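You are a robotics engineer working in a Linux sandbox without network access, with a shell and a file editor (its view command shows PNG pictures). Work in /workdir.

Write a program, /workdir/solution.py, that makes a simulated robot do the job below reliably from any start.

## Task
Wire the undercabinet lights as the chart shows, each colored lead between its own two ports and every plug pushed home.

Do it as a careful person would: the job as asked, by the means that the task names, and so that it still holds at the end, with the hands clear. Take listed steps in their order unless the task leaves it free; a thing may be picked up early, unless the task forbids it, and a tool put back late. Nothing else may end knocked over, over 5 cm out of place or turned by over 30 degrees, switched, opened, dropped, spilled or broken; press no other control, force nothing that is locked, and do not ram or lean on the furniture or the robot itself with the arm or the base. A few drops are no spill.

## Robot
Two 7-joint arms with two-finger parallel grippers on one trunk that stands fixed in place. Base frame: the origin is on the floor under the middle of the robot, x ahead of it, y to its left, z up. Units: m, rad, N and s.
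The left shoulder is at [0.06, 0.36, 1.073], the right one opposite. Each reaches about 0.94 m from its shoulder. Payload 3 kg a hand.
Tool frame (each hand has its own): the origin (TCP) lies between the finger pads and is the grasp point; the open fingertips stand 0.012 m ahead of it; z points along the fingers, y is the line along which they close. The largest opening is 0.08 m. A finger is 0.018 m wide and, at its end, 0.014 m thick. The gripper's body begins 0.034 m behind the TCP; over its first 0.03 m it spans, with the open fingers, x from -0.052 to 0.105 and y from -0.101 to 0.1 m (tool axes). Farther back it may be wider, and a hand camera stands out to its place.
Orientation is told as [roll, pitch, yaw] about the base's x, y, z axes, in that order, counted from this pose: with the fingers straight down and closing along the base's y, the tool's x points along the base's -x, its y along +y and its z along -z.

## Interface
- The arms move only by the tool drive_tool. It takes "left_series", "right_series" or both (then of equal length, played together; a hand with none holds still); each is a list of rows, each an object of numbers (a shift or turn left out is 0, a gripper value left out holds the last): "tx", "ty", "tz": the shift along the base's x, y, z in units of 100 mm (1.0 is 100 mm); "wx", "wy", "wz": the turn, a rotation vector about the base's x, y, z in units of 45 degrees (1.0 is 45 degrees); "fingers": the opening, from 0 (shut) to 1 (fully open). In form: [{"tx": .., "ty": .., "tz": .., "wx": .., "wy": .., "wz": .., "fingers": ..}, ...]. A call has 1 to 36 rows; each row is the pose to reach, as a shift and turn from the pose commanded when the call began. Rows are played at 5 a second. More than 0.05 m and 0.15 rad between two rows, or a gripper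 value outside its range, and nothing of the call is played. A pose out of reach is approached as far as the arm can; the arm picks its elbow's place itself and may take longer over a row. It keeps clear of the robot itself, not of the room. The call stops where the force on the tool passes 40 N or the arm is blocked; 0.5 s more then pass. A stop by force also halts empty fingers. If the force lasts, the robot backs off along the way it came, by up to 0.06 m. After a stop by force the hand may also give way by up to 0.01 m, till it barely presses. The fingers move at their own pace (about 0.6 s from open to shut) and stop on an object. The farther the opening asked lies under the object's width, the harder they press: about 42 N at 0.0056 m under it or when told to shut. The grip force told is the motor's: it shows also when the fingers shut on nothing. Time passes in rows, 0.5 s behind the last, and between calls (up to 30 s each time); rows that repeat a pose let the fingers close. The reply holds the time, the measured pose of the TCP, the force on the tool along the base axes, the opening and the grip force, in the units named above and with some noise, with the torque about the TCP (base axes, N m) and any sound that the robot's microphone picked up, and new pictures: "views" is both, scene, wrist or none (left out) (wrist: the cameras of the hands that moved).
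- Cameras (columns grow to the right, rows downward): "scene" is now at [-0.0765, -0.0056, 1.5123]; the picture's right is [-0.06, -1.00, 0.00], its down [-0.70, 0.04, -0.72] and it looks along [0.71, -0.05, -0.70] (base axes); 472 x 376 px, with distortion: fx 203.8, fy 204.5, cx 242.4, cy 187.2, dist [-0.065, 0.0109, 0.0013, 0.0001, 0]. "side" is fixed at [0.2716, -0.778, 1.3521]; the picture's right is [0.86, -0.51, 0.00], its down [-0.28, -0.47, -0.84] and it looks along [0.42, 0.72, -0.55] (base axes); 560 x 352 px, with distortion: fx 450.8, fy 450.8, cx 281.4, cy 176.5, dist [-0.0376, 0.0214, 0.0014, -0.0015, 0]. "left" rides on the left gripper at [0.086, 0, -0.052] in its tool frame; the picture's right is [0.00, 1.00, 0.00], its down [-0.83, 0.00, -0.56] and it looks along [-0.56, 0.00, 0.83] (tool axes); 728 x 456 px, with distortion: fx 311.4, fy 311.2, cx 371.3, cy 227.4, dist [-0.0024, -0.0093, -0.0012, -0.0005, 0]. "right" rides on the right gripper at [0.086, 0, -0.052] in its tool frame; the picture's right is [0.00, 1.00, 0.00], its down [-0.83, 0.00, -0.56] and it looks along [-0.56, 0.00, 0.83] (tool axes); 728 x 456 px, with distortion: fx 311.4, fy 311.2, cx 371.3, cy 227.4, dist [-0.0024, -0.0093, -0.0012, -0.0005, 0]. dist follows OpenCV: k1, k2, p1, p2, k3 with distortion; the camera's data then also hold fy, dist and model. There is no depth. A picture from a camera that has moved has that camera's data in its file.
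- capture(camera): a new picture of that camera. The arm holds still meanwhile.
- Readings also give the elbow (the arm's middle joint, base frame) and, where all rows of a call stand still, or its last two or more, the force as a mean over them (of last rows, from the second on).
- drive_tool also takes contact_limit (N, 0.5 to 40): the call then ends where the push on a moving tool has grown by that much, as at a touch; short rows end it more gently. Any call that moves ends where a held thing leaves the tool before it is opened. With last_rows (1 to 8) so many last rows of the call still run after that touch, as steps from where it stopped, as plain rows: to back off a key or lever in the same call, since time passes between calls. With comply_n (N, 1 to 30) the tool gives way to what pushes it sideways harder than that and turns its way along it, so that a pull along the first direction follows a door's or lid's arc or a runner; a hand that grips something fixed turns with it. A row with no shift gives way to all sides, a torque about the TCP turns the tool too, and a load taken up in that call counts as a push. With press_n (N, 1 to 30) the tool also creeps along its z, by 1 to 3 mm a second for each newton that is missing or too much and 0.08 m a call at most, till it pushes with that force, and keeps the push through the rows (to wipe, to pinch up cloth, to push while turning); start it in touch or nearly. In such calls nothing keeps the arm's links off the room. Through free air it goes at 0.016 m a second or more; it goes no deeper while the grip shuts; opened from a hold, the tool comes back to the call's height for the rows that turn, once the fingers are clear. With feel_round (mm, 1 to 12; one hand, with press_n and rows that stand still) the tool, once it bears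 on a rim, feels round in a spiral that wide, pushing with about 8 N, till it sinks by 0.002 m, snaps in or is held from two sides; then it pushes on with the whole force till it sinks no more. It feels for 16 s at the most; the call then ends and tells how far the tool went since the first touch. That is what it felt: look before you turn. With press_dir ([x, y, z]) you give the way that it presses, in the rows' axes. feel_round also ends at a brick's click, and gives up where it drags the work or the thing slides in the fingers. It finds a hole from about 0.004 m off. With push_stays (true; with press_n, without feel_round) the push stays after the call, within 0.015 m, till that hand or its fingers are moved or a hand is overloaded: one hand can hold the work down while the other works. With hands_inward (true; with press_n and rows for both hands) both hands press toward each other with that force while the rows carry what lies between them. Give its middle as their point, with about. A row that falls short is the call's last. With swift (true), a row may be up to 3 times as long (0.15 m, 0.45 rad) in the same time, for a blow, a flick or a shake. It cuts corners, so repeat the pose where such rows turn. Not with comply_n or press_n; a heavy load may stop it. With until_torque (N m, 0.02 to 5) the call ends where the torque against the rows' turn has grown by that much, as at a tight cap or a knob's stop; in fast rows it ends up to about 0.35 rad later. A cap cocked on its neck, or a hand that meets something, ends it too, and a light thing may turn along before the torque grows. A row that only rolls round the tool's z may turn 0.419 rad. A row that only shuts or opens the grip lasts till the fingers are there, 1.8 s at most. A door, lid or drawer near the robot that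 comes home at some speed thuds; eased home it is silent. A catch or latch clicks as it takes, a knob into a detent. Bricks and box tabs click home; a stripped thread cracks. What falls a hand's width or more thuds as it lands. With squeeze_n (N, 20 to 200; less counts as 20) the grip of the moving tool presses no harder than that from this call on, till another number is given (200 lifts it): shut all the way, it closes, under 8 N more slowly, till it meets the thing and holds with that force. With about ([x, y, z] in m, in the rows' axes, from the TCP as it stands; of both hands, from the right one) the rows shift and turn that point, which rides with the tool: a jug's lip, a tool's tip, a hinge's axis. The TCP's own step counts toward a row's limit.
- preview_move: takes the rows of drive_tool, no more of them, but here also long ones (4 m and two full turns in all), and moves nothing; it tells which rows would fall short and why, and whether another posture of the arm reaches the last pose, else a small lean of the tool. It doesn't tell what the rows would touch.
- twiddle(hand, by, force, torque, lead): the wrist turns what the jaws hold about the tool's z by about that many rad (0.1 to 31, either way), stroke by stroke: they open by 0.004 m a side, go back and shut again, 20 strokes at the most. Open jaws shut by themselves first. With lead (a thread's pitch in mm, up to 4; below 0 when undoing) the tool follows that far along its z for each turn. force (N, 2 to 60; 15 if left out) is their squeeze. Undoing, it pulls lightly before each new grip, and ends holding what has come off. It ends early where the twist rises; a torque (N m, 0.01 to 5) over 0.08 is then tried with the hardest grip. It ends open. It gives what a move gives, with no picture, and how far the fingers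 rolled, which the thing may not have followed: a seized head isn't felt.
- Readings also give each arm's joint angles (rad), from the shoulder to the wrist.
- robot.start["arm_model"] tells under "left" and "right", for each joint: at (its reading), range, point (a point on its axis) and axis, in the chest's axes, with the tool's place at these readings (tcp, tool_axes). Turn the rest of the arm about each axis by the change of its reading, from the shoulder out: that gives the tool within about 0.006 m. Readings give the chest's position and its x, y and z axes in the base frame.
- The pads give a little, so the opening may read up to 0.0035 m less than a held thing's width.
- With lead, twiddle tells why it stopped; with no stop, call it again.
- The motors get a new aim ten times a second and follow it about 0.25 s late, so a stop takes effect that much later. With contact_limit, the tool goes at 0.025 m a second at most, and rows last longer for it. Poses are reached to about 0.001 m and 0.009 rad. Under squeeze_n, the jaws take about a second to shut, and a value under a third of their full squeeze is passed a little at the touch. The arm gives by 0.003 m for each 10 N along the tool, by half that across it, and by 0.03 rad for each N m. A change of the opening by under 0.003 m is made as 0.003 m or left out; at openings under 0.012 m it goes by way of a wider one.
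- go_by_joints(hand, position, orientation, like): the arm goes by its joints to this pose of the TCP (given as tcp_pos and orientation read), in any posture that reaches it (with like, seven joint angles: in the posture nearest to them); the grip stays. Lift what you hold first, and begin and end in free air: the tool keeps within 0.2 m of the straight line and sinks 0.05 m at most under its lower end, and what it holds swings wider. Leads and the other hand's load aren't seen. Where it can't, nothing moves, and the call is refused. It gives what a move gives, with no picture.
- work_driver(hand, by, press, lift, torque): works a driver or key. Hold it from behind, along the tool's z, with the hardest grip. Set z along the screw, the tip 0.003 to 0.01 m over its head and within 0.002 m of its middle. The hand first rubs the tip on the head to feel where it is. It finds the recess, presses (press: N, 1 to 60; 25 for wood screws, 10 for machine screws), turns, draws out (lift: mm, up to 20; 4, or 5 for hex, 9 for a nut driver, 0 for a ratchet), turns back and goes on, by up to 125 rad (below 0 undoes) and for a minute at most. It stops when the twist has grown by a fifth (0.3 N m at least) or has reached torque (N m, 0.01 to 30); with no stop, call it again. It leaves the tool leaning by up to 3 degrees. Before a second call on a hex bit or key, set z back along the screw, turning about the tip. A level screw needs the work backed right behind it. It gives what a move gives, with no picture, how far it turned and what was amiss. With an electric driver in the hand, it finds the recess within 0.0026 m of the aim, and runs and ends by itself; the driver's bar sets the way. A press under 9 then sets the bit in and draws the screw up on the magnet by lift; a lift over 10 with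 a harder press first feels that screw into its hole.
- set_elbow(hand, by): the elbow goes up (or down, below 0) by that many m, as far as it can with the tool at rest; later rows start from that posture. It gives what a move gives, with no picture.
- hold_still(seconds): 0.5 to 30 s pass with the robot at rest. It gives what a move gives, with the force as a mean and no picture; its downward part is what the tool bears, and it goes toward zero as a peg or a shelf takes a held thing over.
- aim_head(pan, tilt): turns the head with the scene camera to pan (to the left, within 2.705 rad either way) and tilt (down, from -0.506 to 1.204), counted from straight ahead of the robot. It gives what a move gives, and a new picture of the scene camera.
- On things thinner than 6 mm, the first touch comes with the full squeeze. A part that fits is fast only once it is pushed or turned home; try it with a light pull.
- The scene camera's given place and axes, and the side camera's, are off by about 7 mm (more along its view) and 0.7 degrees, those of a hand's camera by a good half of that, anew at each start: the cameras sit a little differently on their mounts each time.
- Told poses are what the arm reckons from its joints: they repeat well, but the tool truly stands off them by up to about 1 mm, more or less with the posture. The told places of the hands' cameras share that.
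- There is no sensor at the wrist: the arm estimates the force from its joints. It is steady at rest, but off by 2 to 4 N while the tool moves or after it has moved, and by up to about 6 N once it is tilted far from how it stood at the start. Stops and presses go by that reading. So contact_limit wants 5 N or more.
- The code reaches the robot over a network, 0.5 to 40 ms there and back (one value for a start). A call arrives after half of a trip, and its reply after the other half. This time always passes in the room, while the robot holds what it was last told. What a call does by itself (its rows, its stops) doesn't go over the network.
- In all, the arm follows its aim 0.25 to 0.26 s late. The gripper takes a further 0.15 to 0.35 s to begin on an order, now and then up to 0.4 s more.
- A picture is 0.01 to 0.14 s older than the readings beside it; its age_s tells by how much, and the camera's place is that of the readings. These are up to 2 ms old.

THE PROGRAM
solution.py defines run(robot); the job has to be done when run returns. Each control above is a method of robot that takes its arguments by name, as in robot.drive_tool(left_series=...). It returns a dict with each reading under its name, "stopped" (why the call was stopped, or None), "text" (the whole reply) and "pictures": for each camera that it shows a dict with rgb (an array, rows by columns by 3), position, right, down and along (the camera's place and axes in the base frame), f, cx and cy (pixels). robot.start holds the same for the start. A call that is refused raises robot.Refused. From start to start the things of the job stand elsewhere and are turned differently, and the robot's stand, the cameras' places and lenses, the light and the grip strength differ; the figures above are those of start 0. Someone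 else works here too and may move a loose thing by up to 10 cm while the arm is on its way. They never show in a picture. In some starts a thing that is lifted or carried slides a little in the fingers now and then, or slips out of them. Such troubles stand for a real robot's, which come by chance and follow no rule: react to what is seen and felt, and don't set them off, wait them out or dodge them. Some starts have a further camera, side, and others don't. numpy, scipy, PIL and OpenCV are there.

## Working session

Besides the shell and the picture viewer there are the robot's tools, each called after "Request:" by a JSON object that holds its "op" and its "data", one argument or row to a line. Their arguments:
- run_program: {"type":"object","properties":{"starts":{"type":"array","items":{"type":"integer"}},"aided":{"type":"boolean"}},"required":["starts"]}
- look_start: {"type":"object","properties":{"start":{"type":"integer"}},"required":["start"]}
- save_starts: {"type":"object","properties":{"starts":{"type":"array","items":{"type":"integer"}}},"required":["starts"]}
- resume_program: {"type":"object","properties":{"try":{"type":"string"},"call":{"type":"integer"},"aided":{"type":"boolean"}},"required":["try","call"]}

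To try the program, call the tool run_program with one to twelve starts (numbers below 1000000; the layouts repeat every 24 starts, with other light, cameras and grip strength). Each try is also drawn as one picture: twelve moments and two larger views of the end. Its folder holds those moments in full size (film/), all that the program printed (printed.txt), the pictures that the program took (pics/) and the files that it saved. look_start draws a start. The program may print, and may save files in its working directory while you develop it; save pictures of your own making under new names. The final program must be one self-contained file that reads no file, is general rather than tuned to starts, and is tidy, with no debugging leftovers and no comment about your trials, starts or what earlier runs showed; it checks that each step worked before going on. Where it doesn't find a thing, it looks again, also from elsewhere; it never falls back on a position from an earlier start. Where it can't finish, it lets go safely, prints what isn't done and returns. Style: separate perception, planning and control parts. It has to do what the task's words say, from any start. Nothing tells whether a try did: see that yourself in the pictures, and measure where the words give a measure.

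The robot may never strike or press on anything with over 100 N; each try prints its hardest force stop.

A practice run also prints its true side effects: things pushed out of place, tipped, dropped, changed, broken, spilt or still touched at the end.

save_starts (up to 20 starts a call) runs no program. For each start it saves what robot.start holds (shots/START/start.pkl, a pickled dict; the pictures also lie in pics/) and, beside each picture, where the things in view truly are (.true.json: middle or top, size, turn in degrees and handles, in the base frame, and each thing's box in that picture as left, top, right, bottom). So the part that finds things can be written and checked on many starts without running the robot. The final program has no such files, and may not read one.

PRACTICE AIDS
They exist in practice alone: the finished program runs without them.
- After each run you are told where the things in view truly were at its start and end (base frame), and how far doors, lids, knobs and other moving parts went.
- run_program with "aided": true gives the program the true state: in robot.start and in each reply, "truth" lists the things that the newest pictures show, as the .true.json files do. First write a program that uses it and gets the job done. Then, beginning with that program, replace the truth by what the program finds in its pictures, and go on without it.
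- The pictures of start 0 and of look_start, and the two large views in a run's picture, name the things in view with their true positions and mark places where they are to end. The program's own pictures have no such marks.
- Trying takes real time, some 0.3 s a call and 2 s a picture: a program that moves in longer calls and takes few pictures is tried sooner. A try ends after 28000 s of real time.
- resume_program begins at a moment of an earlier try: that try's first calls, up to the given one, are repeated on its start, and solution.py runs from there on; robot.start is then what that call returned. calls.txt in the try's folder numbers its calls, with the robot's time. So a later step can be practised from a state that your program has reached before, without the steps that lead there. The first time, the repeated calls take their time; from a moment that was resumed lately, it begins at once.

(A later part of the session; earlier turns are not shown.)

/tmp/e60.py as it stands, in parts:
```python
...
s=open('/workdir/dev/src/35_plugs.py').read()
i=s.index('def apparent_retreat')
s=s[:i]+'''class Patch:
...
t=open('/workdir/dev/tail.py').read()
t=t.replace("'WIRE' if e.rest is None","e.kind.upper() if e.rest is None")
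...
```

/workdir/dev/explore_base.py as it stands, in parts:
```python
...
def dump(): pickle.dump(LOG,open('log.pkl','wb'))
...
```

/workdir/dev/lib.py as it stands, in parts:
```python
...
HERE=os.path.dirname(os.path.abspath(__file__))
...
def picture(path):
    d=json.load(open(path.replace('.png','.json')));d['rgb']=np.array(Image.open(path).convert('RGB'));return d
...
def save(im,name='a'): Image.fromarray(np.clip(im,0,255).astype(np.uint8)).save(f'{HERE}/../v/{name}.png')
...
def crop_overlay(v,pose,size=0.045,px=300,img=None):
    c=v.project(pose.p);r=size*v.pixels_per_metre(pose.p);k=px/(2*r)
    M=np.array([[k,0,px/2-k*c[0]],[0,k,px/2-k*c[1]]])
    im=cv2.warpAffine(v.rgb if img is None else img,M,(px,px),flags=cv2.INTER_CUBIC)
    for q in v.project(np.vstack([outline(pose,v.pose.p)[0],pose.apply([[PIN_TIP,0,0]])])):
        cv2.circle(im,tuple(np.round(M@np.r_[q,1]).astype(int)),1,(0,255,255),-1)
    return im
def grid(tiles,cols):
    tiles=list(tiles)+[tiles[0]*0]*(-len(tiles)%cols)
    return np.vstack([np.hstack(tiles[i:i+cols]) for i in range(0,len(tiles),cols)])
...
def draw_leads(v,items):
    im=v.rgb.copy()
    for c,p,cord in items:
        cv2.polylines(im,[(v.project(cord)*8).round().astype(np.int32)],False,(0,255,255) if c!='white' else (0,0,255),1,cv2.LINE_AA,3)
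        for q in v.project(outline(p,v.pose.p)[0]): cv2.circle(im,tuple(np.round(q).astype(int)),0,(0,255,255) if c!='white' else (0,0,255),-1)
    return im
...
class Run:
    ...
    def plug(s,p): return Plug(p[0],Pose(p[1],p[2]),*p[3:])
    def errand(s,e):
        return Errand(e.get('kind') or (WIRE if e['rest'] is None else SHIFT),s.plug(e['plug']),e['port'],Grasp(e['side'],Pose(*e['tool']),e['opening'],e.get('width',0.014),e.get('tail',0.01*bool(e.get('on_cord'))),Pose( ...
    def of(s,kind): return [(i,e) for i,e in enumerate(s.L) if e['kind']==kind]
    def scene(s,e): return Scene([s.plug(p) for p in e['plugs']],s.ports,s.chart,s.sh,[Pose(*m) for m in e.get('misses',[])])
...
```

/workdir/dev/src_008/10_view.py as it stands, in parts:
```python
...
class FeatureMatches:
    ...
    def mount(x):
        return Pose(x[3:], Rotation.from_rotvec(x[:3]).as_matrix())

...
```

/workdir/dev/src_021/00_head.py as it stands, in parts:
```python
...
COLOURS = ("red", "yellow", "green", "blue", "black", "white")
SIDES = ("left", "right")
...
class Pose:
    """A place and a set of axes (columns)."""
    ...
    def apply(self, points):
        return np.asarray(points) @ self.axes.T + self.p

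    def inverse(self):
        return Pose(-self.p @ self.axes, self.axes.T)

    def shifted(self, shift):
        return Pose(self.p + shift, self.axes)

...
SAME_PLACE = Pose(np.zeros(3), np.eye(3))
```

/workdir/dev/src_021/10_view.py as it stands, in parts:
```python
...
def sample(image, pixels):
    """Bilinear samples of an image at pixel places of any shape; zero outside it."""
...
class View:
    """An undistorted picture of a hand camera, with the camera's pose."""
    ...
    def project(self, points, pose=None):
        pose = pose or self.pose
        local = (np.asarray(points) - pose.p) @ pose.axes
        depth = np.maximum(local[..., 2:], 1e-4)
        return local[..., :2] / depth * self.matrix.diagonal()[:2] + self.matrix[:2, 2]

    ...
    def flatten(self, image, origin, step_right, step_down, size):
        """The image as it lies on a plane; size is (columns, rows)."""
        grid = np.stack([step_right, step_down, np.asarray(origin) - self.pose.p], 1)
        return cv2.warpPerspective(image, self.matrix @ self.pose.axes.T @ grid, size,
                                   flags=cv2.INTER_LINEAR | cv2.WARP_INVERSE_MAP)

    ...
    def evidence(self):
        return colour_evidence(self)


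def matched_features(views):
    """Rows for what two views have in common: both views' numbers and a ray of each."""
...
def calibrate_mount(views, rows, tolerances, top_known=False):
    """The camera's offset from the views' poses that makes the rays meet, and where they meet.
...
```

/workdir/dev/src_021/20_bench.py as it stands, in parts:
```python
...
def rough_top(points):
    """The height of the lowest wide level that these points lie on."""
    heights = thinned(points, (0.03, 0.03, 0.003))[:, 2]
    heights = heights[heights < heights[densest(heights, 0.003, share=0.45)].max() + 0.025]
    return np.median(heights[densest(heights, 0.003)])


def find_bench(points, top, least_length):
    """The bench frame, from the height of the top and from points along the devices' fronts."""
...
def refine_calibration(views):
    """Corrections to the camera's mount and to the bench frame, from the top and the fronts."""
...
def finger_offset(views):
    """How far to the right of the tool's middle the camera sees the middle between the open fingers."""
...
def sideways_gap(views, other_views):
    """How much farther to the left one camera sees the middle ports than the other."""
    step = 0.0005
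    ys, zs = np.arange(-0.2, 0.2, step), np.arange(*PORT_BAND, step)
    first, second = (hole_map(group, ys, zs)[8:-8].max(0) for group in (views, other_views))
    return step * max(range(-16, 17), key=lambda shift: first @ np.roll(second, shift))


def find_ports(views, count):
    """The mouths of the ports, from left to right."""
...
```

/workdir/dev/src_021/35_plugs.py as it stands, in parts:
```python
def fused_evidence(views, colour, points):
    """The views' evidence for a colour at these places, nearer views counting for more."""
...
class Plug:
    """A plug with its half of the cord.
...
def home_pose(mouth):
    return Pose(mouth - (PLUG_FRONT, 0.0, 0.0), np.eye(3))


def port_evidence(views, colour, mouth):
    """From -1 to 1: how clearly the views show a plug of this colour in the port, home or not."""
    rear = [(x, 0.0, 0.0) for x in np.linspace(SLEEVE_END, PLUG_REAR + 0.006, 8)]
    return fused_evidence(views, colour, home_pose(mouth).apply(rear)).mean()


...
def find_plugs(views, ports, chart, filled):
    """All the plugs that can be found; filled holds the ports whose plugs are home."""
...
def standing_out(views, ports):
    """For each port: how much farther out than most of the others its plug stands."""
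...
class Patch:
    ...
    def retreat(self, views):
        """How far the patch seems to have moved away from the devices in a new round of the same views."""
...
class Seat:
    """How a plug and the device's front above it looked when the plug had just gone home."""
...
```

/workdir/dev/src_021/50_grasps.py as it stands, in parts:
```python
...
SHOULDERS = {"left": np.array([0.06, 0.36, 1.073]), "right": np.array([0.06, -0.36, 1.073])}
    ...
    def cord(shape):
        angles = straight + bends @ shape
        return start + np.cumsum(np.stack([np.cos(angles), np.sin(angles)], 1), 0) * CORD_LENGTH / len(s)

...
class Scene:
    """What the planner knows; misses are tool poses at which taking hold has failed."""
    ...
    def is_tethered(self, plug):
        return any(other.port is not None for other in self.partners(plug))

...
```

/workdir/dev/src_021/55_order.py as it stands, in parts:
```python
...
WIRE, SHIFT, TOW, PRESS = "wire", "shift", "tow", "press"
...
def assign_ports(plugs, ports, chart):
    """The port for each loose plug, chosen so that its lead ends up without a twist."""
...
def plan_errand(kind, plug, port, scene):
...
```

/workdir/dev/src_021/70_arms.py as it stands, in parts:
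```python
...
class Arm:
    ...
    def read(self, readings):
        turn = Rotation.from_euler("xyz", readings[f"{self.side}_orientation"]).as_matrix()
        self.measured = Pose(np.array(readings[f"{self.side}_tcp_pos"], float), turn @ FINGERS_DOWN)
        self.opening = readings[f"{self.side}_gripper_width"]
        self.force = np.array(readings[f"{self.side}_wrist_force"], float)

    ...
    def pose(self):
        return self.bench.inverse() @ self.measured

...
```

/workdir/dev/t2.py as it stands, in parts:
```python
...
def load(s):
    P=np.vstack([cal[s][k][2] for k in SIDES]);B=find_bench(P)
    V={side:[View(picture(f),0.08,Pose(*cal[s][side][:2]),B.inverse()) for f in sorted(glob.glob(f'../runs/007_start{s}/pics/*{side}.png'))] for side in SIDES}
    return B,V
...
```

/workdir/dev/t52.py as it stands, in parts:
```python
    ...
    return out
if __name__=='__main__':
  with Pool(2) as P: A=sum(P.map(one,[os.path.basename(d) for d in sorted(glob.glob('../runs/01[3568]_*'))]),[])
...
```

View /workdir/runs/022_start4013/film.png

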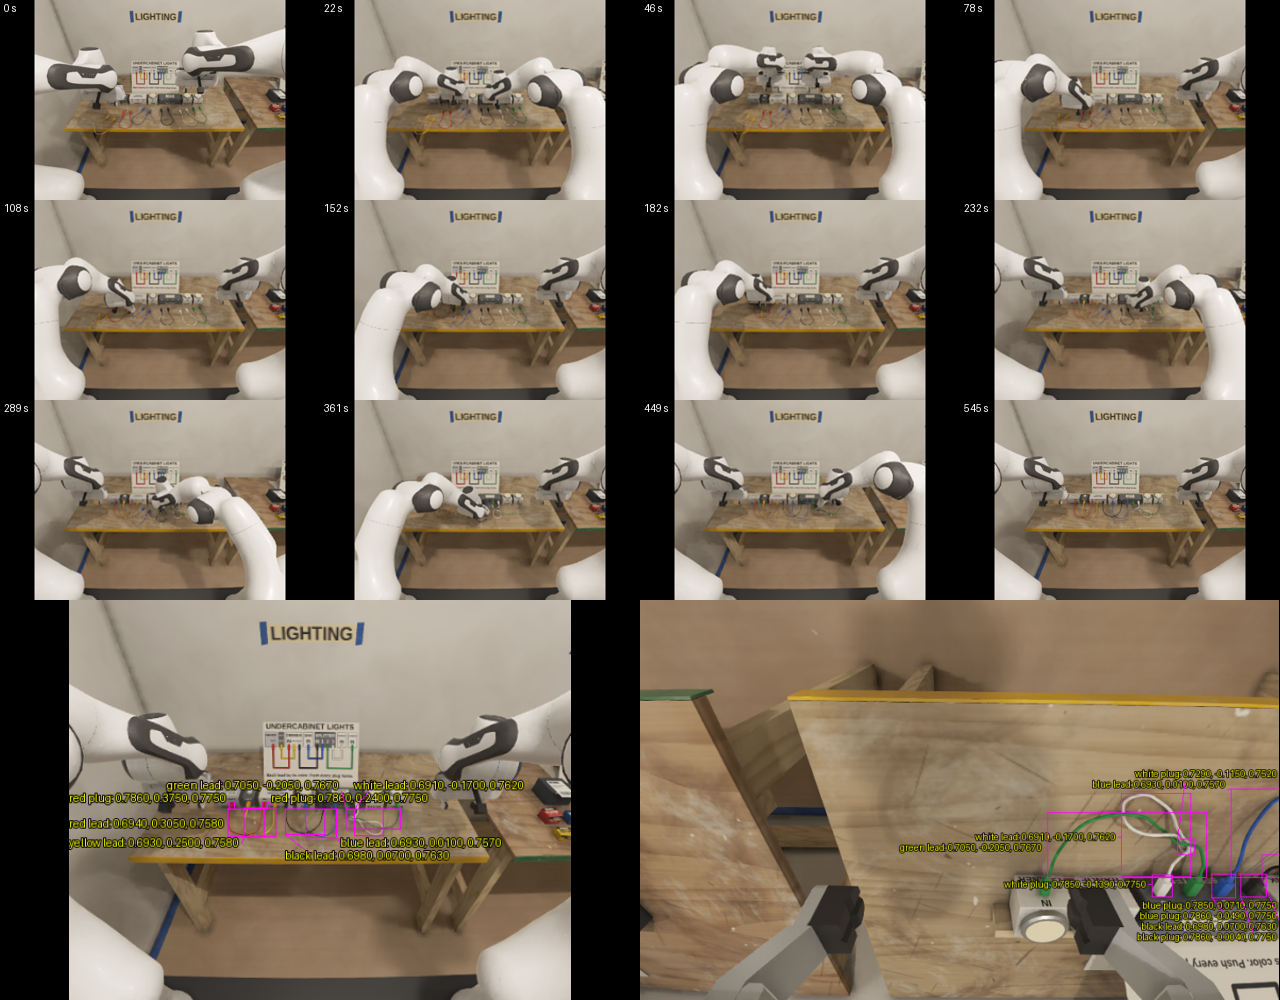

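```bash
cd /workdir/dev; cat > replay.py <<'EOF'
from lib import *
class Plain:
    """calibration of a run without log"""
    def __init__(s,name):
        s.dir=f'{HERE}/../runs/{name}';s.nums={k:sorted(int(os.path.basename(f)[:3]) for f in glob.glob(s.dir+f'/pics/*_{k}.png')) for k in SIDES}
        c=s.dir+'/cal.pkl'
        if os.path.exists(c):
            m,b,s.ports=pickle.load(open(c,'rb'));s.mount={k:Pose(*x) for k,x in m.items()};s.bench={k:Pose(*x) for k,x in b.items()}
        else:
            s.mount=dict.fromkeys(SIDES,SAME_PLACE);s.bench=dict.fromkeys(SIDES,SAME_PLACE);pts=[];m={}
            V=lambda k,n:[s.view(i,k) for i in s.nums[k][:n]]
            for k in SIDES:
                v=V(k,5);m[k],p=calibrate_mount(v,matched_features(v),(24.0,9.0,3.0,1.8));pts.append(p)
            b=find_bench(np.vstack(pts),rough_top(np.vstack(pts)),0.5);b=Pose(np.r_[b.p[:2],0.740],b.axes);s.mount=m;s.bench=dict.fromkeys(SIDES,b)
            for k in SIDES*2:
                mo,be=refine_calibration(V(k,8));s.mount[k]=s.mount[k]@mo;s.bench[k]=s.bench[k]@be
            for k in SIDES: s.mount[k]=s.mount[k].shifted((-finger_offset(V(k,8)),0,0))
            gap=sideways_gap(V('left',8),V('right',8))
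            for k,g in zip(SIDES,(1,-1)): s.bench[k]=s.bench[k].shifted(s.bench[k].axes[:,1]*g*gap/2)
            s.ports=find_ports(V('left',8)+V('right',8),12)
            pickle.dump(({k:(x.p,x.axes) for k,x in s.mount.items()},{k:(x.p,x.axes) for k,x in s.bench.items()},s.ports),open(c,'wb'))
        s.chart=tuple(dict(r='red',y='yellow',k='black',b='blue',g='green',w='white')[c] for c in 'ryrykbkbgwwg');s.sh={k:b.inverse().apply(SHOULDERS[k]) for k,b in s.bench.items()}
    def view(s,n,k,opening=0.08): return View(picture(s.dir+f'/pics/{n:03d}_{k}.png'),opening,s.mount[k],s.bench[k].inverse())
    def both(s,*ns): return [s.view(n,k) for n in ns for k in SIDES]
    def pairs(s): return [n for n in s.nums['left'] if n in s.nums['right']]
EOF
cat > t60.py <<'EOF'
from replay import *
R=Plain('022_start4013');V=R.both(293,294,295,296,297,298)
for n in (4,8,12):
    plugs=find_plugs(V[:n],R.ports,R.chart,set(range(12))-{10});sc=Scene(plugs,R.ports,R.chart,R.sh,[])
    print(n,[(p.port,p.hidden,(p.pose.p*1000).round(),len(p.cord)) for p in plugs if p.colour=='white'])
    for p in plugs:
        if p.port is None: print([(k,round(plan_errand(k,p,10,sc).cost,1)) for k in (WIRE,SHIFT,TOW)])
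P=Pose(np.array([-0.07,R.ports[9,1],0.01]),np.eye(3));it=[(p.colour,p.pose,p.cord) for p in plugs if p.colour in('white','green')]
save(grid([crop_overlay(V[k],P,0.09,420,img=i(V[k]))[::-1,::-1] for i in (lambda v:v.rgb,lambda v:draw_leads(v,it)) for k in (1,3,9)],3))
EOF
python t60.py
```

```text
4 [(9, False, array([ -14., -193.,   35.]), 12)]
8 [(9, False, array([ -14., -193.,   35.]), 11)]
12 [(9, False, array([ -14., -193.,   35.]), 11)]
```

View /workdir/v/a.png

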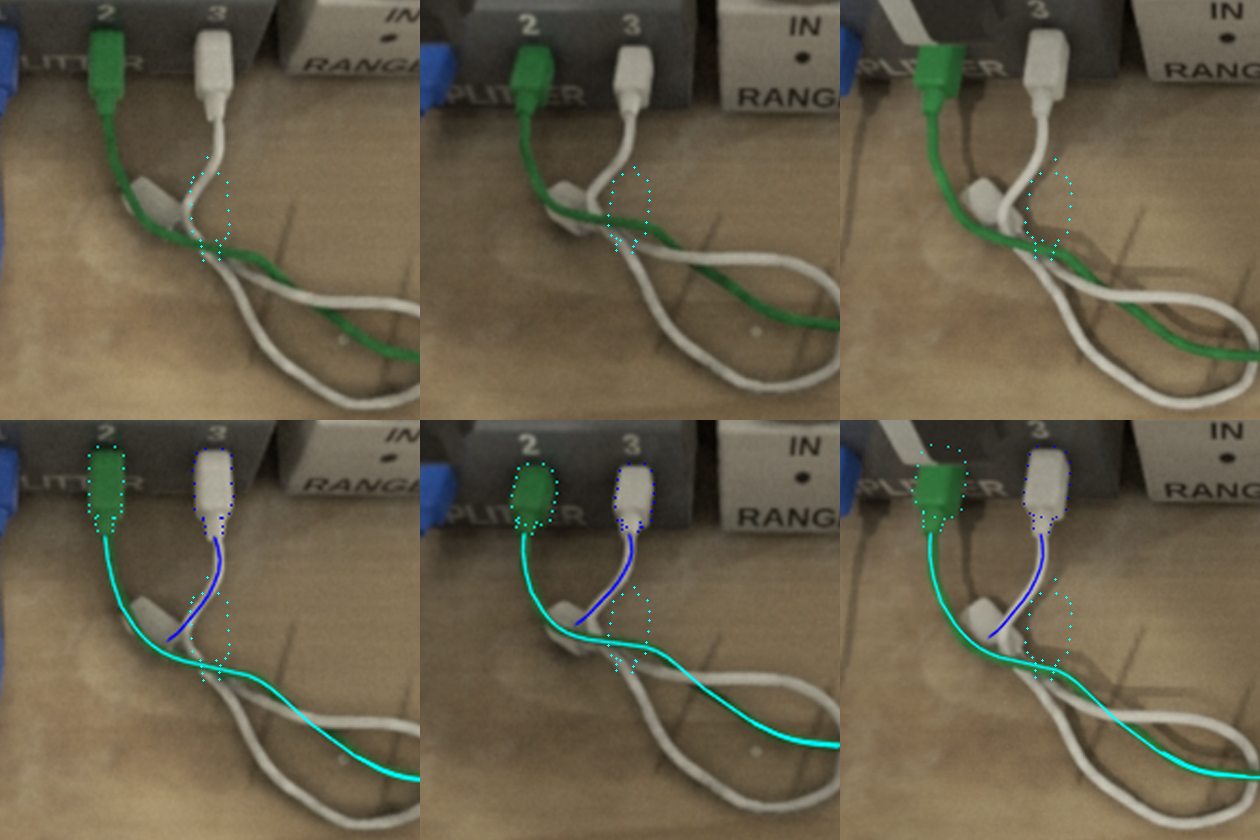

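```bash
cd /workdir/dev; cat > t61.py <<'EOF'
from replay import *
R=Plain('022_start4015');N=R.pairs();print(N);print([(n,k) for k in SIDES for n in R.nums[k] if n not in N])
S=[(a,b) for a,b in zip(N,N[1:]) if b==a+1 and a>15 and abs(R.view(a,'left').pose.p[2]-R.view(N[-4],'left').pose.p[2])<0.004 and abs(R.view(a,'left').pose.p[1]-R.view(N[-4],'left').pose.p[1])<0.01]
T=[];seat=None;port=4
for a,b in S:
    V=R.both(a,b);ev=port_evidence(V,'black',R.ports[port])
    if ev>0.3:
        seat=seat or Seat(V,R.ports[port]);print(a,round(ev,2),1000*seat.plug.retreat(V),1000*seat.front.retreat(V))
        im=crop_overlay(V[0],home_pose(R.ports[port]),0.04,250)[::-1,::-1].copy();cv2.putText(im,str(a),(3,18),0,0.6,(255,255,0),2);T.append(im)
V=R.both(*N[-2:]);print((1000*standing_out(V,R.ports)).round(1))
T+=[crop_overlay(v,home_pose(R.ports[port]),0.04,250)[::-1,::-1] for v in V]
save(grid(T,5))
EOF
python t61.py
```

```text
[0, 1, 2, 3, 4, 22, 23, 24, 26, 27, 29, 44, 46, 61, 62, 77, 78, 90, 92, 106, 108, 121, 122, 136, 137, 151, 152, 164, 165, 178, 180, 193, 194, 207, 208, 220, 221, 234, 235, 248, 249, 250, 251]
[(125, 'left'), (131, 'left'), (140, 'left'), (146, 'left'), (155, 'left'), (167, 'left'), (173, 'left'), (182, 'left'), (188, 'left'), (32, 'right'), (38, 'right'), (49, 'right'), (55, 'right'), (65, 'right'), (71, 'right'), (81, 'right'), (94, 'right'), (101, 'right'), (110, 'right'), (116, 'right'), (196, 'right'), (202, 'right'), (211, 'right'), (223, 'right'), (228, 'right'), (237, 'right'), (242, 'right')]
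234 0.7 8.673617379884035e-15 8.673617379884035e-15
248 0.76 0.400000000000008 8.673617379884035e-15
[-0.1 -1.9  0.1  0.6  0.9 -0.4 -4.9  0.6  0.4 -0.6  0.4 -1.4]
```

View /workdir/v/a.png

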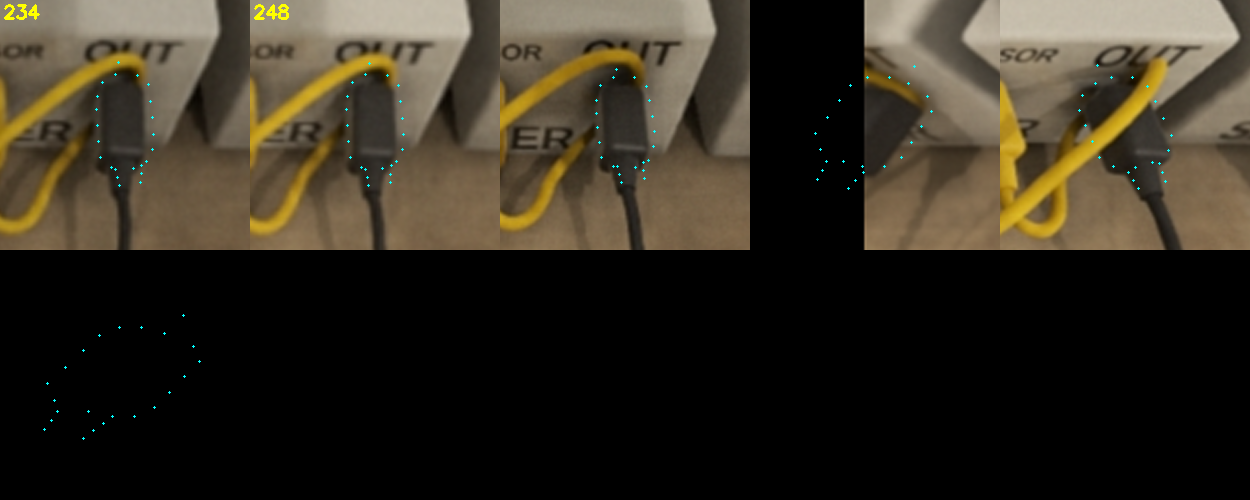

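```bash
cd /workdir/dev; cat > t62.py <<'EOF'
from replay import *
R=Plain('022_start4015');T=[]
P=Pose(np.array([-0.05,R.ports[4,1],0.01]),np.eye(3))
for n,k in ((178,'left'),(193,'left'),(220,'left'),(223,'right'),(228,'right'),(234,'left')):
    v=R.view(n,k);im=(crop_overlay(v,P,0.13,420) if n not in (223,228) else cv2.resize(v.rgb[:,136:592],(420,420)))[::-1,::-1].copy();cv2.putText(im,str(n),(3,18),0,0.6,(255,255,0),2);T.append(im)
save(grid(T,3))
EOF
python t62.py; sed -n 186,200p ../runs/022_start4015/calls.txt
```

```text
186 432.3 s drive_tool
187 432.3 s capture
188 433.3 s drive_tool
189 435.2 s drive_tool
190 436.3 s drive_tool
191 442.8 s drive_tool
192 442.8 s capture
193 444.7 s drive_tool
194 446.1 s drive_tool
195 447.2 s drive_tool
196 450.8 s drive_tool
197 453.5 s drive_tool
198 454.9 s drive_tool
199 458.0 s drive_tool
200 458.0 s capture
```

View /workdir/v/a.png

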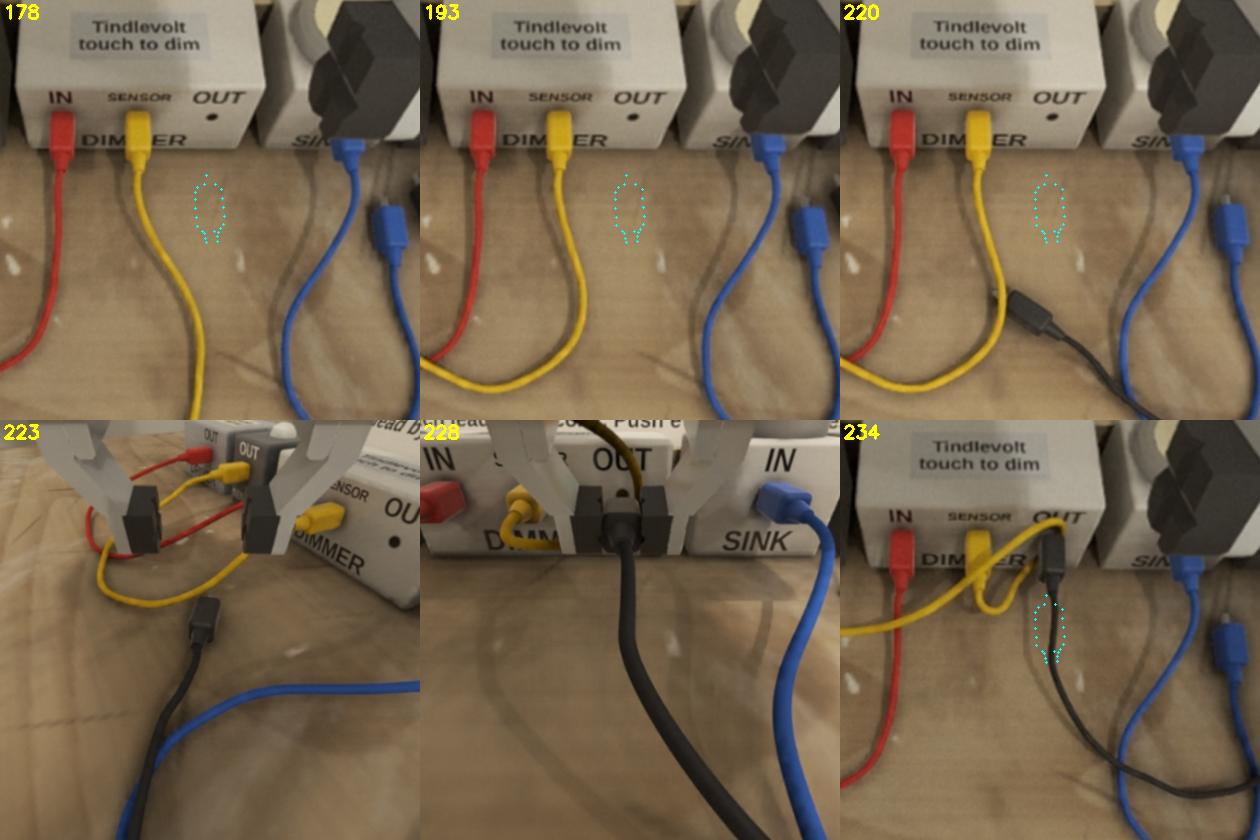

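```bash
cd /workdir/dev; cat > t63.py <<'EOF'
import glob,re,numpy as np
from collections import Counter
A=[]
for f in sorted(glob.glob('../runs/01[3568]_*/log.txt')+glob.glob('../runs/021_*/log.txt')):
    L=[l for l in open(f).read().split('\n') if not l.startswith(' PRESS')]
    for i,l in enumerate(L):
        if l.startswith(' PUSH ok'):
            x=float(re.search(r'\[(\S+),',l)[1]);F=re.search(r'\], \[(\S+), ',L[i-1]);j=max(k for k in range(i) if L[k].startswith(' confirm'))
            A.append((x,float(F[1]),f.split('/')[2][:3]+'_'+f.split('/')[2][-4:],L[j].split()[3],L[j].split()[7],any('press_n' in k for k in L[j:i])))
x=np.array([a[0] for a in A]);print(len(x),sorted(Counter((x*2).round()/2).items()))
for a in sorted(A)[:25]: print(a)
EOF
python t63.py | sed 's/np.float64//g'
```

```text
623 [((-22.0), 1), ((-19.5), 1), ((-19.0), 1), ((-18.5), 2), ((-18.0), 7), ((-17.5), 2), ((-17.0), 10), ((-16.5), 18), ((-16.0), 39), ((-15.5), 128), ((-15.0), 169), ((-14.5), 147), ((-14.0), 54), ((-13.5), 25), ((-13.0), 7), ((-12.5), 5), ((-12.0), 3), ((-11.5), 1), ((-10.5), 1), ((-9.5), 1), ((-7.0), 1)]
(-22.1, -2.0, '015_2031', 'white->10', '4.38', True)
(-19.4, -7.0, '018_3018', 'black->4', '1.34', True)
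(-19.0, -6.0, '015_2025', 'green->11', '1.69', True)
(-18.5, -5.0, '013_1021', 'red->2', '1.41', True)
(-18.3, -6.0, '013_1018', 'blue->5', '4.70', True)
(-18.2, -3.0, '015_2027', 'green->11', '0.94', False)
(-18.1, -7.0, '013_1016', 'red->0', '1.85', True)
(-18.0, 2.0, '016_3012', 'red->2', '1.50', True)
(-17.9, -6.0, '018_3006', 'red->2', '0.34', False)
(-17.9, -6.0, '018_3018', 'green->11', '0.82', False)
(-17.9, -5.0, '015_2025', 'blue->7', '0.33', False)
(-17.8, -5.0, '013_1011', 'black->4', '6.89', False)
(-17.7, -7.0, '013_1010', 'red->0', '0.77', False)
(-17.3, -4.0, '016_3002', 'green->8', '1.36', False)
(-17.2, -6.0, '016_3001', 'blue->5', '0.93', False)
(-17.1, -5.0, '018_3003', 'green->11', '0.84', False)
(-16.9, -5.0, '015_2028', 'red->0', '1.13', True)
(-16.9, -5.0, '016_3004', 'blue->7', '2.55', False)
(-16.9, -1.0, '016_3009', 'yellow->1', '1.31', False)
(-16.8, -6.0, '013_1017', 'yellow->1', '1.30', False)
(-16.8, -6.0, '015_2035', 'black->6', '0.77', False)
(-16.8, -5.0, '016_3004', 'black->6', '1.34', False)
(-16.8, -5.0, '018_3005', 'blue->5', '0.85', False)
(-16.8, -4.0, '018_3005', 'white->10', '10.43', True)
(-16.7, -3.0, '015_2036', 'black->4', '2.89', False)
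```

```bash
cd /workdir/dev; sed -n 60,90p lib.py; cat > t64.py <<'EOF'
from lib import *
from multiprocessing import Pool
def mk(t): return Plug(t[0],Pose(t[1],t[2]),t[3],t[4],t[5])
def one(name):
    R=Run(name);out=[];S=C=None
    for i,e in enumerate(R.L):
        if e['kind']=='survey': S=e
        if e['kind']=='confirm': C=e['errand']
        if e['kind']=='line':
            plug=mk(C['plug']);others=[mk(t) for t in S['plugs']];own=min([p for p in others if p.colour==plug.colour],key=lambda p:np.linalg.norm(p.pose.p-plug.pose.p))
            pts=np.vstack([p.cord for p in others if p is not own]+[plug.cord[12:]]);pts=np.vstack([pts]);loc=plug.pose.inverse().apply(pts)
            over=loc[(abs(loc[:,1])<0.008)&(loc[:,0]>0)&(loc[:,0]<0.03)]
            v=R.view(e['view']);P=Pose(*e['tool'])@Pose(*e['grip'])
            g=np.array([(0.017,y,z) for y in np.arange(-0.012,0.0121,0.002) for z in np.arange(0.006,0.02,0.002)])
            ev=max(np.mean(sample(v.evidence[c],v.project(P.apply(g)))>0.3) for c in COLOURS[:4] if c!=plug.colour)
            im=crop_overlay(v,P,0.04,160)[::-1,::-1].copy();cv2.putText(im,'%s %d'%(name[:3]+name[-4:],C['port']),(2,12),0,0.45,(255,255,0),1)
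            if len(over): cv2.putText(im,'%.0f z%.0f'%(1000*over[:,0].min(),1000*over[:,2].max()),(2,155),0,0.5,(255,0,255),2)
            out.append((len(over)>0,ev,im))
    return out
if __name__=='__main__':
    with Pool(2) as P: A=sum(P.map(one,[os.path.basename(d) for d in sorted(glob.glob('../runs/01[3568]_*')+glob.glob('../runs/021_*'))]),[])
    pickle.dump(A,open('/tmp/line.pkl','wb'))
    print(len(A),sum(a[0] for a in A),sum(a[1]>0.05 for a in A),sum(a[0] and a[1]>0.05 for a in A))
    save(grid([a[2] for a in sorted(A,key=lambda a:-a[1]-0.03*a[0]) if a[0] or a[1]>0.05][:64],8))
EOF
time python t64.py
```

```text
            if e['kind']=='setup': s.ports=e['ports'];s.chart=e['chart'];s.bench={k:Pose(*a[2:]) for k,a in e['arms'].items()};s.sh={k:b.inverse().apply(SHOULDERS[k]) for k,b in s.bench.items()}
            for v in e.get('views',[])+([e['view']] if 'view' in e else []): s.order.setdefault(v['told'][:2],set()).add(v['told'][2])
    def view(s,v):
        fs=s.files[v['told'][:2]];calls=sorted(s.order[v['told'][:2]]);f=fs[len(fs)-len(calls)+calls.index(v['told'][2])]
        r=View(picture(f),v['opening'],Pose(*v['mount']));r.pose=Pose(v['p'],v['axes']);r.file=f;return r
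    def plug(s,p): return Plug(p[0],Pose(p[1],p[2]),*p[3:])
    def errand(s,e):
        return Errand(e.get('kind') or (WIRE if e['rest'] is None else SHIFT),s.plug(e['plug']),e['port'],Grasp(e['side'],Pose(*e['tool']),e['opening'],e.get('width',0.014),e.get('tail',0.01*bool(e.get('on_cord'))),Pose(*e['grip']),e['cost']),e['cost'],e['rest'] and Pose(*e['rest']))
    def of(s,kind): return [(i,e) for i,e in enumerate(s.L) if e['kind']==kind]
    def scene(s,e): return Scene([s.plug(p) for p in e['plugs']],s.ports,s.chart,s.sh,[Pose(*m) for m in e.get('misses',[])])
def el(e): return e and '%s->%d %s %s cost %.2f plug %s h%.0f tilt %.0f'%(e.plug.colour,e.port,e.grasp.side,'WIRE' if e.rest is None else e.kind.upper()+' %s h%.0f d%.0f'%(((e.rest@e.grasp.grip).p[:2]*1000).round(),np.degrees((e.rest@e.grasp.grip).heading),1000*np.linalg.norm(e.grasp.grip.p)),e.cost,(e.plug.pose.p*1000).round(),np.degrees(e.plug.pose.heading),np.degrees(np.arcsin(e.grasp.grip.axes[2,0])))

def tries_of(e): return Counter({(p,k if isinstance(k,str) else SHIFT if k else WIRE):n for (p,k),n in e.get('tries',{}).items()})
636 34 0 0
real	0m15.105s
user	0m24.254s
sys	0m2.082s
```

View /workdir/v/a.png

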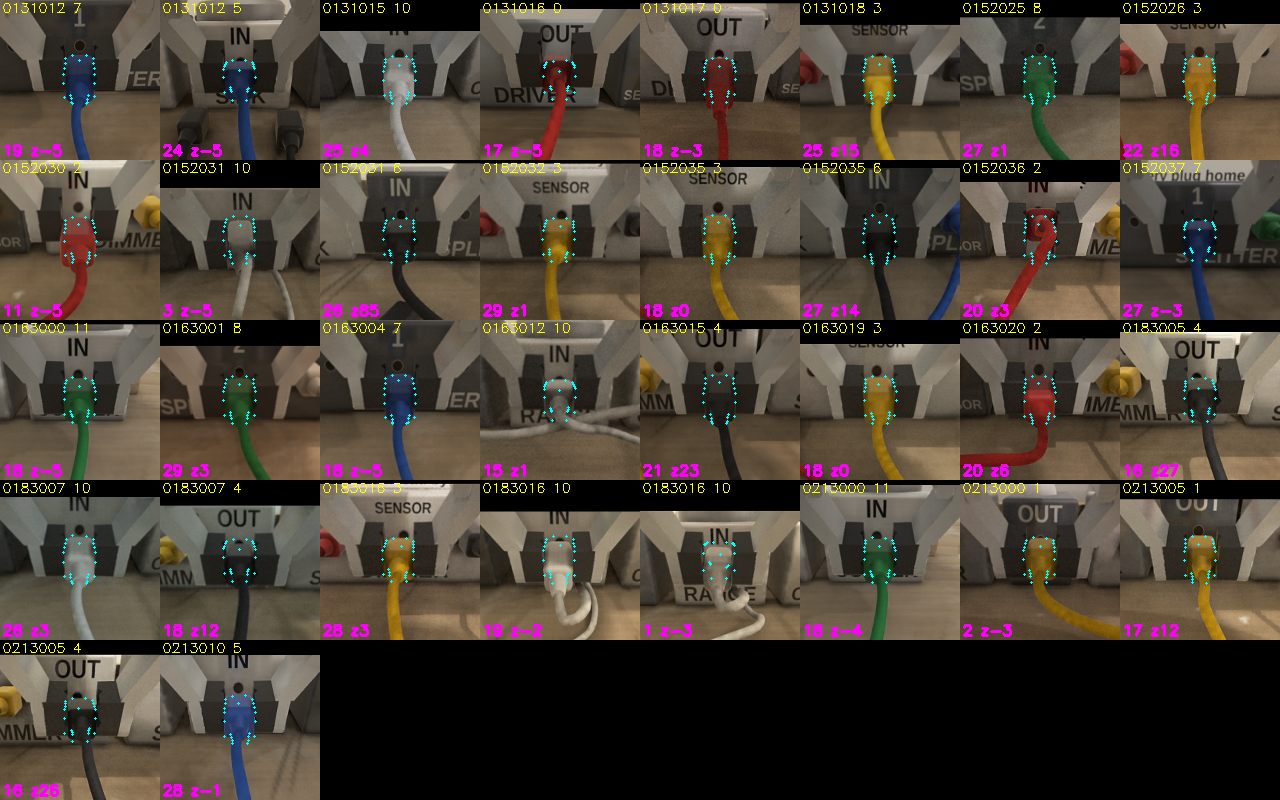

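```bash
cd /workdir/dev; cat > t65.py <<'EOF'
from replay import *
# t65.py RUN y0 y1 first last : top views of a run without log
R=Plain(sys.argv[1]);N=R.pairs();y0,y1=map(float,sys.argv[2:4]);side='right' if y0+y1<0 else 'left';T=[]
S=[n for n in N if n>15 and abs(R.view(n,side).pose.p[2]-0.283)<0.008 and abs(abs(R.view(n,side).pose.p[1])-0.15)<0.02]
print(len(S),S)
for n in S[int(sys.argv[4]):int(sys.argv[5])]:
    v=R.view(n,side);k=315/(y0-y1);im=v.flatten(v.rgb,(0.02,y0,0.01),(0,-1/k,0),(-1/k,0,0),(315,int(0.26*k))).copy();cv2.putText(im,str(n),(3,18),0,0.6,(255,255,0),2);T.append(im)
save(grid(T,4))
EOF
python t65.py 022_start4013 0.0 -0.42 0 30
```

```text
23 [28, 43, 59, 76, 92, 107, 122, 137, 152, 167, 182, 196, 211, 214, 227, 230, 245, 254, 264, 273, 283, 293, 296]
```

View /workdir/v/a.png

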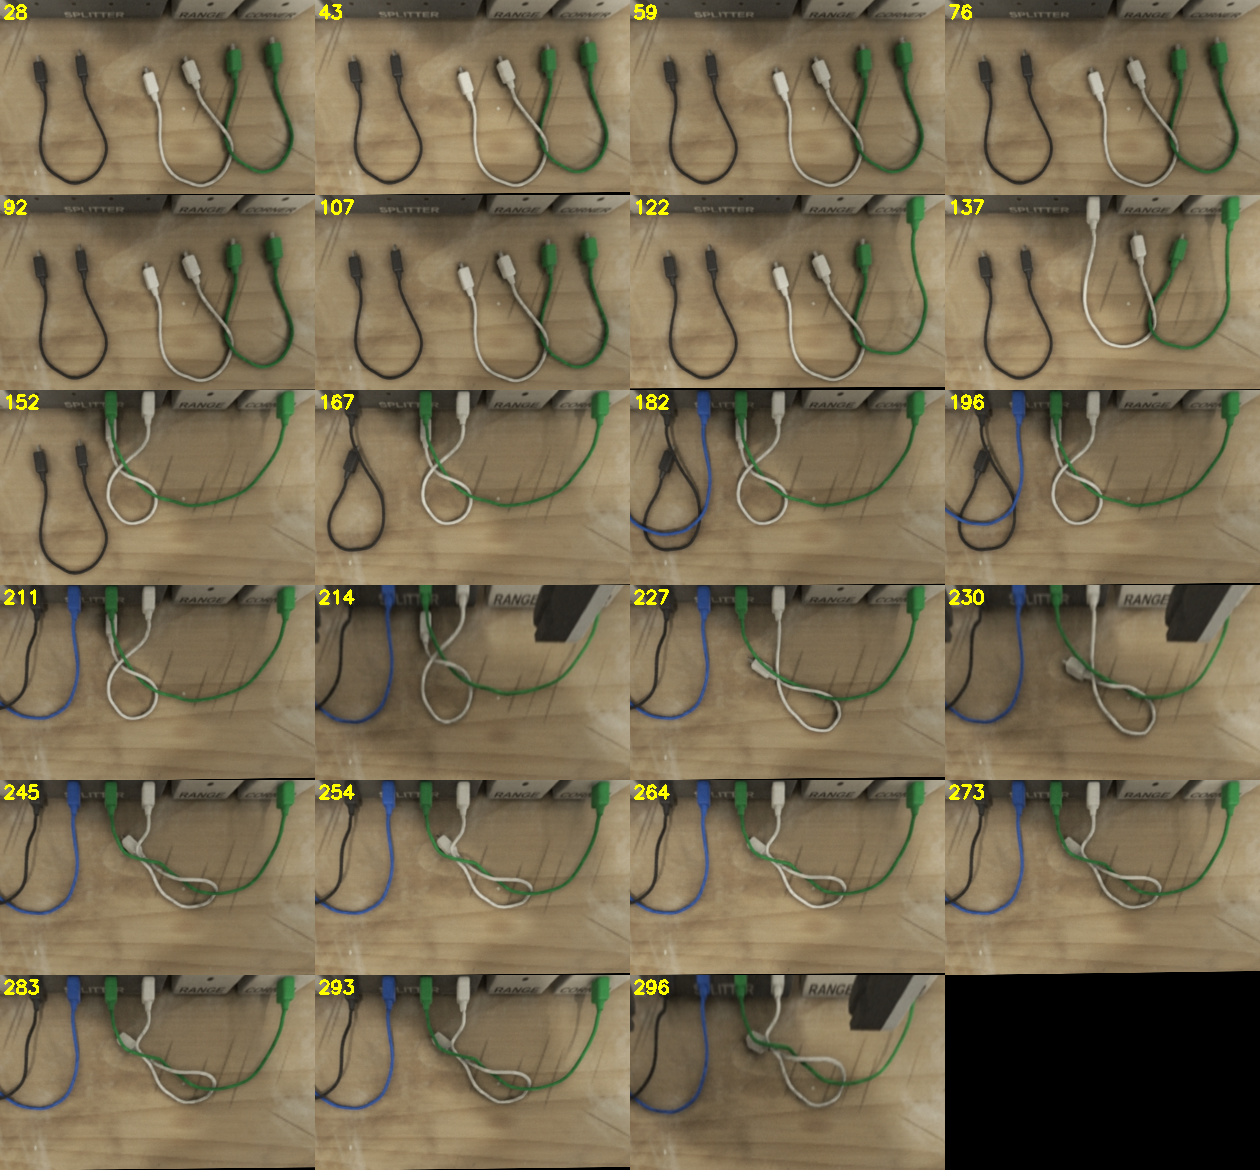

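```bash
cd /workdir/dev; cat > t66.py <<'EOF'
from lib import *
from multiprocessing import Pool
def crossings(a,b):
    d=np.linalg.norm(a[:,None,:2]-b[None,:,:2],axis=-1);i,j=np.unravel_index(d.argmin(),d.shape);return d[i,j],i,j
def one(name):
    R=Run(name);out=[];S=R.of('survey')
    for k,((i,e),(j,f)) in enumerate(zip(S,S[1:])):
        if not e['errand'] or not any(x['kind']=='push' and x['ok'] for x in R.L[i:j]): continue
        er=R.errand(e['errand']);sc=R.scene(e);after=R.scene(f);A=er.plug;V=None
        for B in sc.plugs:
            if B.port is not None or B.colour==A.colour: continue
            cand=[p for p in after.plugs if p.colour==B.colour and p.port is None]
            if not cand: moved=0.2;B2=None
            else: B2=min(cand,key=lambda p:np.linalg.norm(p.pose.p-B.pose.p));moved=np.linalg.norm(B2.pose.p-B.pose.p)
            d,ia,ib=crossings(A.cord,B.cord);top=0
            if d<0.006:
                V=V or [R.view(v) for v in e['views'][:4]]
                near=np.linalg.norm(A.cord[:,None,:2]-B.cord[None,:,:2],axis=-1)<0.006
                top=fused_evidence(V,B.colour,B.cord[near.any(0)]).min()-fused_evidence(V,A.colour,A.cord[near.any(1)]).min()
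            travel=R.ports[er.port,1]-A.pose.p[1];over=(B.pose.p[1]-A.pose.p[1])*np.sign(travel)
            c0=c1=0
            if moved>0.02 or d<0.006:
                t=assign_ports(after.plugs,R.ports,R.chart);c1=plan_errand(WIRE,B2,t[B2],after).cost if B2 in t else 99
            out.append((name[:3]+'_'+name[-4:],k,A.colour,er.port,B.colour,round(1000*d),ia,ib,round(top,1),round(1000*abs(travel)),round(1000*over),round(1000*moved),round(c1,1),sc.is_tethered(B)))
    return out
if __name__=='__main__':
    with Pool(2) as P: A=sum(P.map(one,[os.path.basename(d) for d in sorted(glob.glob('../runs/01[68]_*')+glob.glob('../runs/021_*'))]),[])
    pickle.dump(A,open('/tmp/drag.pkl','wb'));print(len(A),sum(a[5]<6 for a in A),sum(a[11]>20 for a in A))
    for a in sorted(A,key=lambda a:-a[11]):
        if a[11]>20: print(*a)
    print()
    for a in sorted(A,key=lambda a:-a[9]):
        if a[11]<=20 and a[5]<6 and a[9]>60: print(*a)
EOF
time python t66.py
```

```text
1680 97 25
016_3017 11 yellow 3 red 2 7 3 1.1 122 57 94 1000.0 True
016_3009 4 blue 5 red 1 1 0 1.4 82 39 92 21.7 True
018_3005 4 green 8 white 1 12 12 -0.0 164 56 89 39.5 True
021_3005 4 green 8 white 1 12 12 0.1 165 55 82 60.1 True
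016_3012 5 red 2 blue 1 17 12 0.1 25 -83 70 1000.0 True
016_3012 2 green 8 white 1 10 12 0.1 143 44 58 15.5 False
016_3009 0 blue 7 red 2 33 8 1.3 148 -22 57 0.3 False
021_3010 4 red 0 blue 1 35 8 0.9 142 -82 57 0.5 False
018_3010 4 red 0 blue 2 35 8 1.1 142 -82 56 0.5 False
021_3010 9 red 2 blue 2 14 2 1.1 25 74 56 9.7 False
018_3006 6 white 10 green 58 17 14 0 62 85 53 1.4 False
018_3008 1 white 9 black 1 15 6 0.1 25 -45 50 1.5 False
018_3014 2 black 4 blue 1 14 3 1.2 95 55 50 9.6 False
016_3002 4 green 8 white 59 0 0 0 139 9 44 9.9 True
016_3023 3 yellow 3 red 2 20 18 -0.0 130 63 41 0.3 True
021_3010 11 yellow 3 blue 47 17 15 0 101 43 41 10.9 False
016_3002 12 yellow 3 red 2 12 31 1.1 145 96 39 10.3 True
018_3006 7 black 4 green 221 35 0 0 146 -286 35 0.3 False
018_3010 13 yellow 3 red 36 11 0 0 88 37 34 10.6 True
018_3021 9 black 4 blue 7 13 0 0 57 54 28 2.1 True
021_3003 11 yellow 1 red 3 34 35 0.1 76 128 27 104.5 True
018_3021 10 black 6 blue 1 17 19 1.1 44 -131 25 9.0 True
016_3017 2 black 4 blue 10 14 17 0 163 76 24 9.3 True
018_3018 8 blue 7 black 50 0 15 0 139 83 22 9.5 True
016_3012 2 green 8 white 39 18 35 0 143 76 21 15.5 False

016_3020 2 red 0 blue 2 22 20 0.0 192 -67 0 0.5 False
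016_3009 7 green 11 white 1 7 29 -1.5 155 22 0 0.3 False
016_3009 7 green 11 white 1 7 34 -1.7 155 -34 1 2.8 False
018_3013 10 yellow 3 red 1 21 27 -0.4 149 218 10 0.4 False
018_3013 10 yellow 3 red 2 28 29 0.0 149 186 2 0.4 False
018_3021 3 blue 7 black 3 12 24 -1.1 149 60 0 0.5 False
016_3012 4 blue 7 red 2 26 28 1.2 148 -171 6 0.6 False
016_3012 4 blue 7 red 1 26 35 1.2 148 -120 5 1.5 False
016_3001 5 blue 7 black 2 14 12 -0.7 147 51 4 0.6 False
016_3022 10 yellow 3 red 5 21 10 -0.0 139 69 0 0.7 True
018_3006 2 yellow 1 red 1 12 1 -1.1 127 68 0 0.3 False
018_3011 8 blue 7 black 5 20 14 -0.5 123 60 7 2.7 True
021_3005 5 yellow 3 red 2 27 17 -1.3 102 1 8 0.3 True
018_3005 5 yellow 3 red 0 27 18 -1.1 99 -2 5 0.3 True
016_3001 12 red 0 yellow 1 13 21 1.1 97 72 1 5.3 True
018_3021 6 yellow 1 red 3 25 18 -0.7 89 120 0 3.1 True
016_3002 11 red 0 yellow 3 21 7 -0.0 88 52 1 0.3 False
016_3017 13 red 0 yellow 2 14 24 1.1 88 60 1 1000.0 True
018_3018 4 red 0 yellow 4 19 18 -0.0 88 40 1 0.3 True
018_3018 4 red 0 blue 3 29 19 -1.5 88 -147 0 0.4 False
018_3013 8 green 11 white 1 33 22 -1.6 84 -78 18 10.2 True
018_3013 11 yellow 1 red 1 31 20 0.0 82 262 10 0.4 False
021_3005 7 red 0 blue 2 26 28 -1.3 78 -153 0 0.8 False
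021_3005 7 red 0 blue 2 26 35 -1.4 78 -201 0 0.7 False
018_3005 7 red 0 yellow 3 20 15 0.0 77 26 0 9.3 True
018_3005 7 red 0 blue 3 27 27 -1.3 77 -152 0 1.1 False
018_3005 7 red 0 blue 2 26 35 -1.2 77 -201 0 0.7 False
016_3012 3 green 11 white 1 28 26 1.4 74 -102 5 15.5 False
018_3003 11 yellow 1 red 3 34 35 -0.1 72 123 1 9.6 True
016_3022 11 yellow 1 red 2 25 12 -1.1 69 109 1 0.9 True
016_3004 10 black 4 blue 3 34 23 0.1 67 14 0 9.5 True
016_3001 6 blue 5 black 2 22 14 0.3 65 92 5 9.6 False
018_3008 5 yellow 1 red 1 30 33 1.1 62 -14 0 0.3 True
021_3000 6 blue 5 black 1 23 16 -1.2 61 95 0 1.2 True
real	0m8.329s
user	0m13.027s
sys	0m1.641s
```

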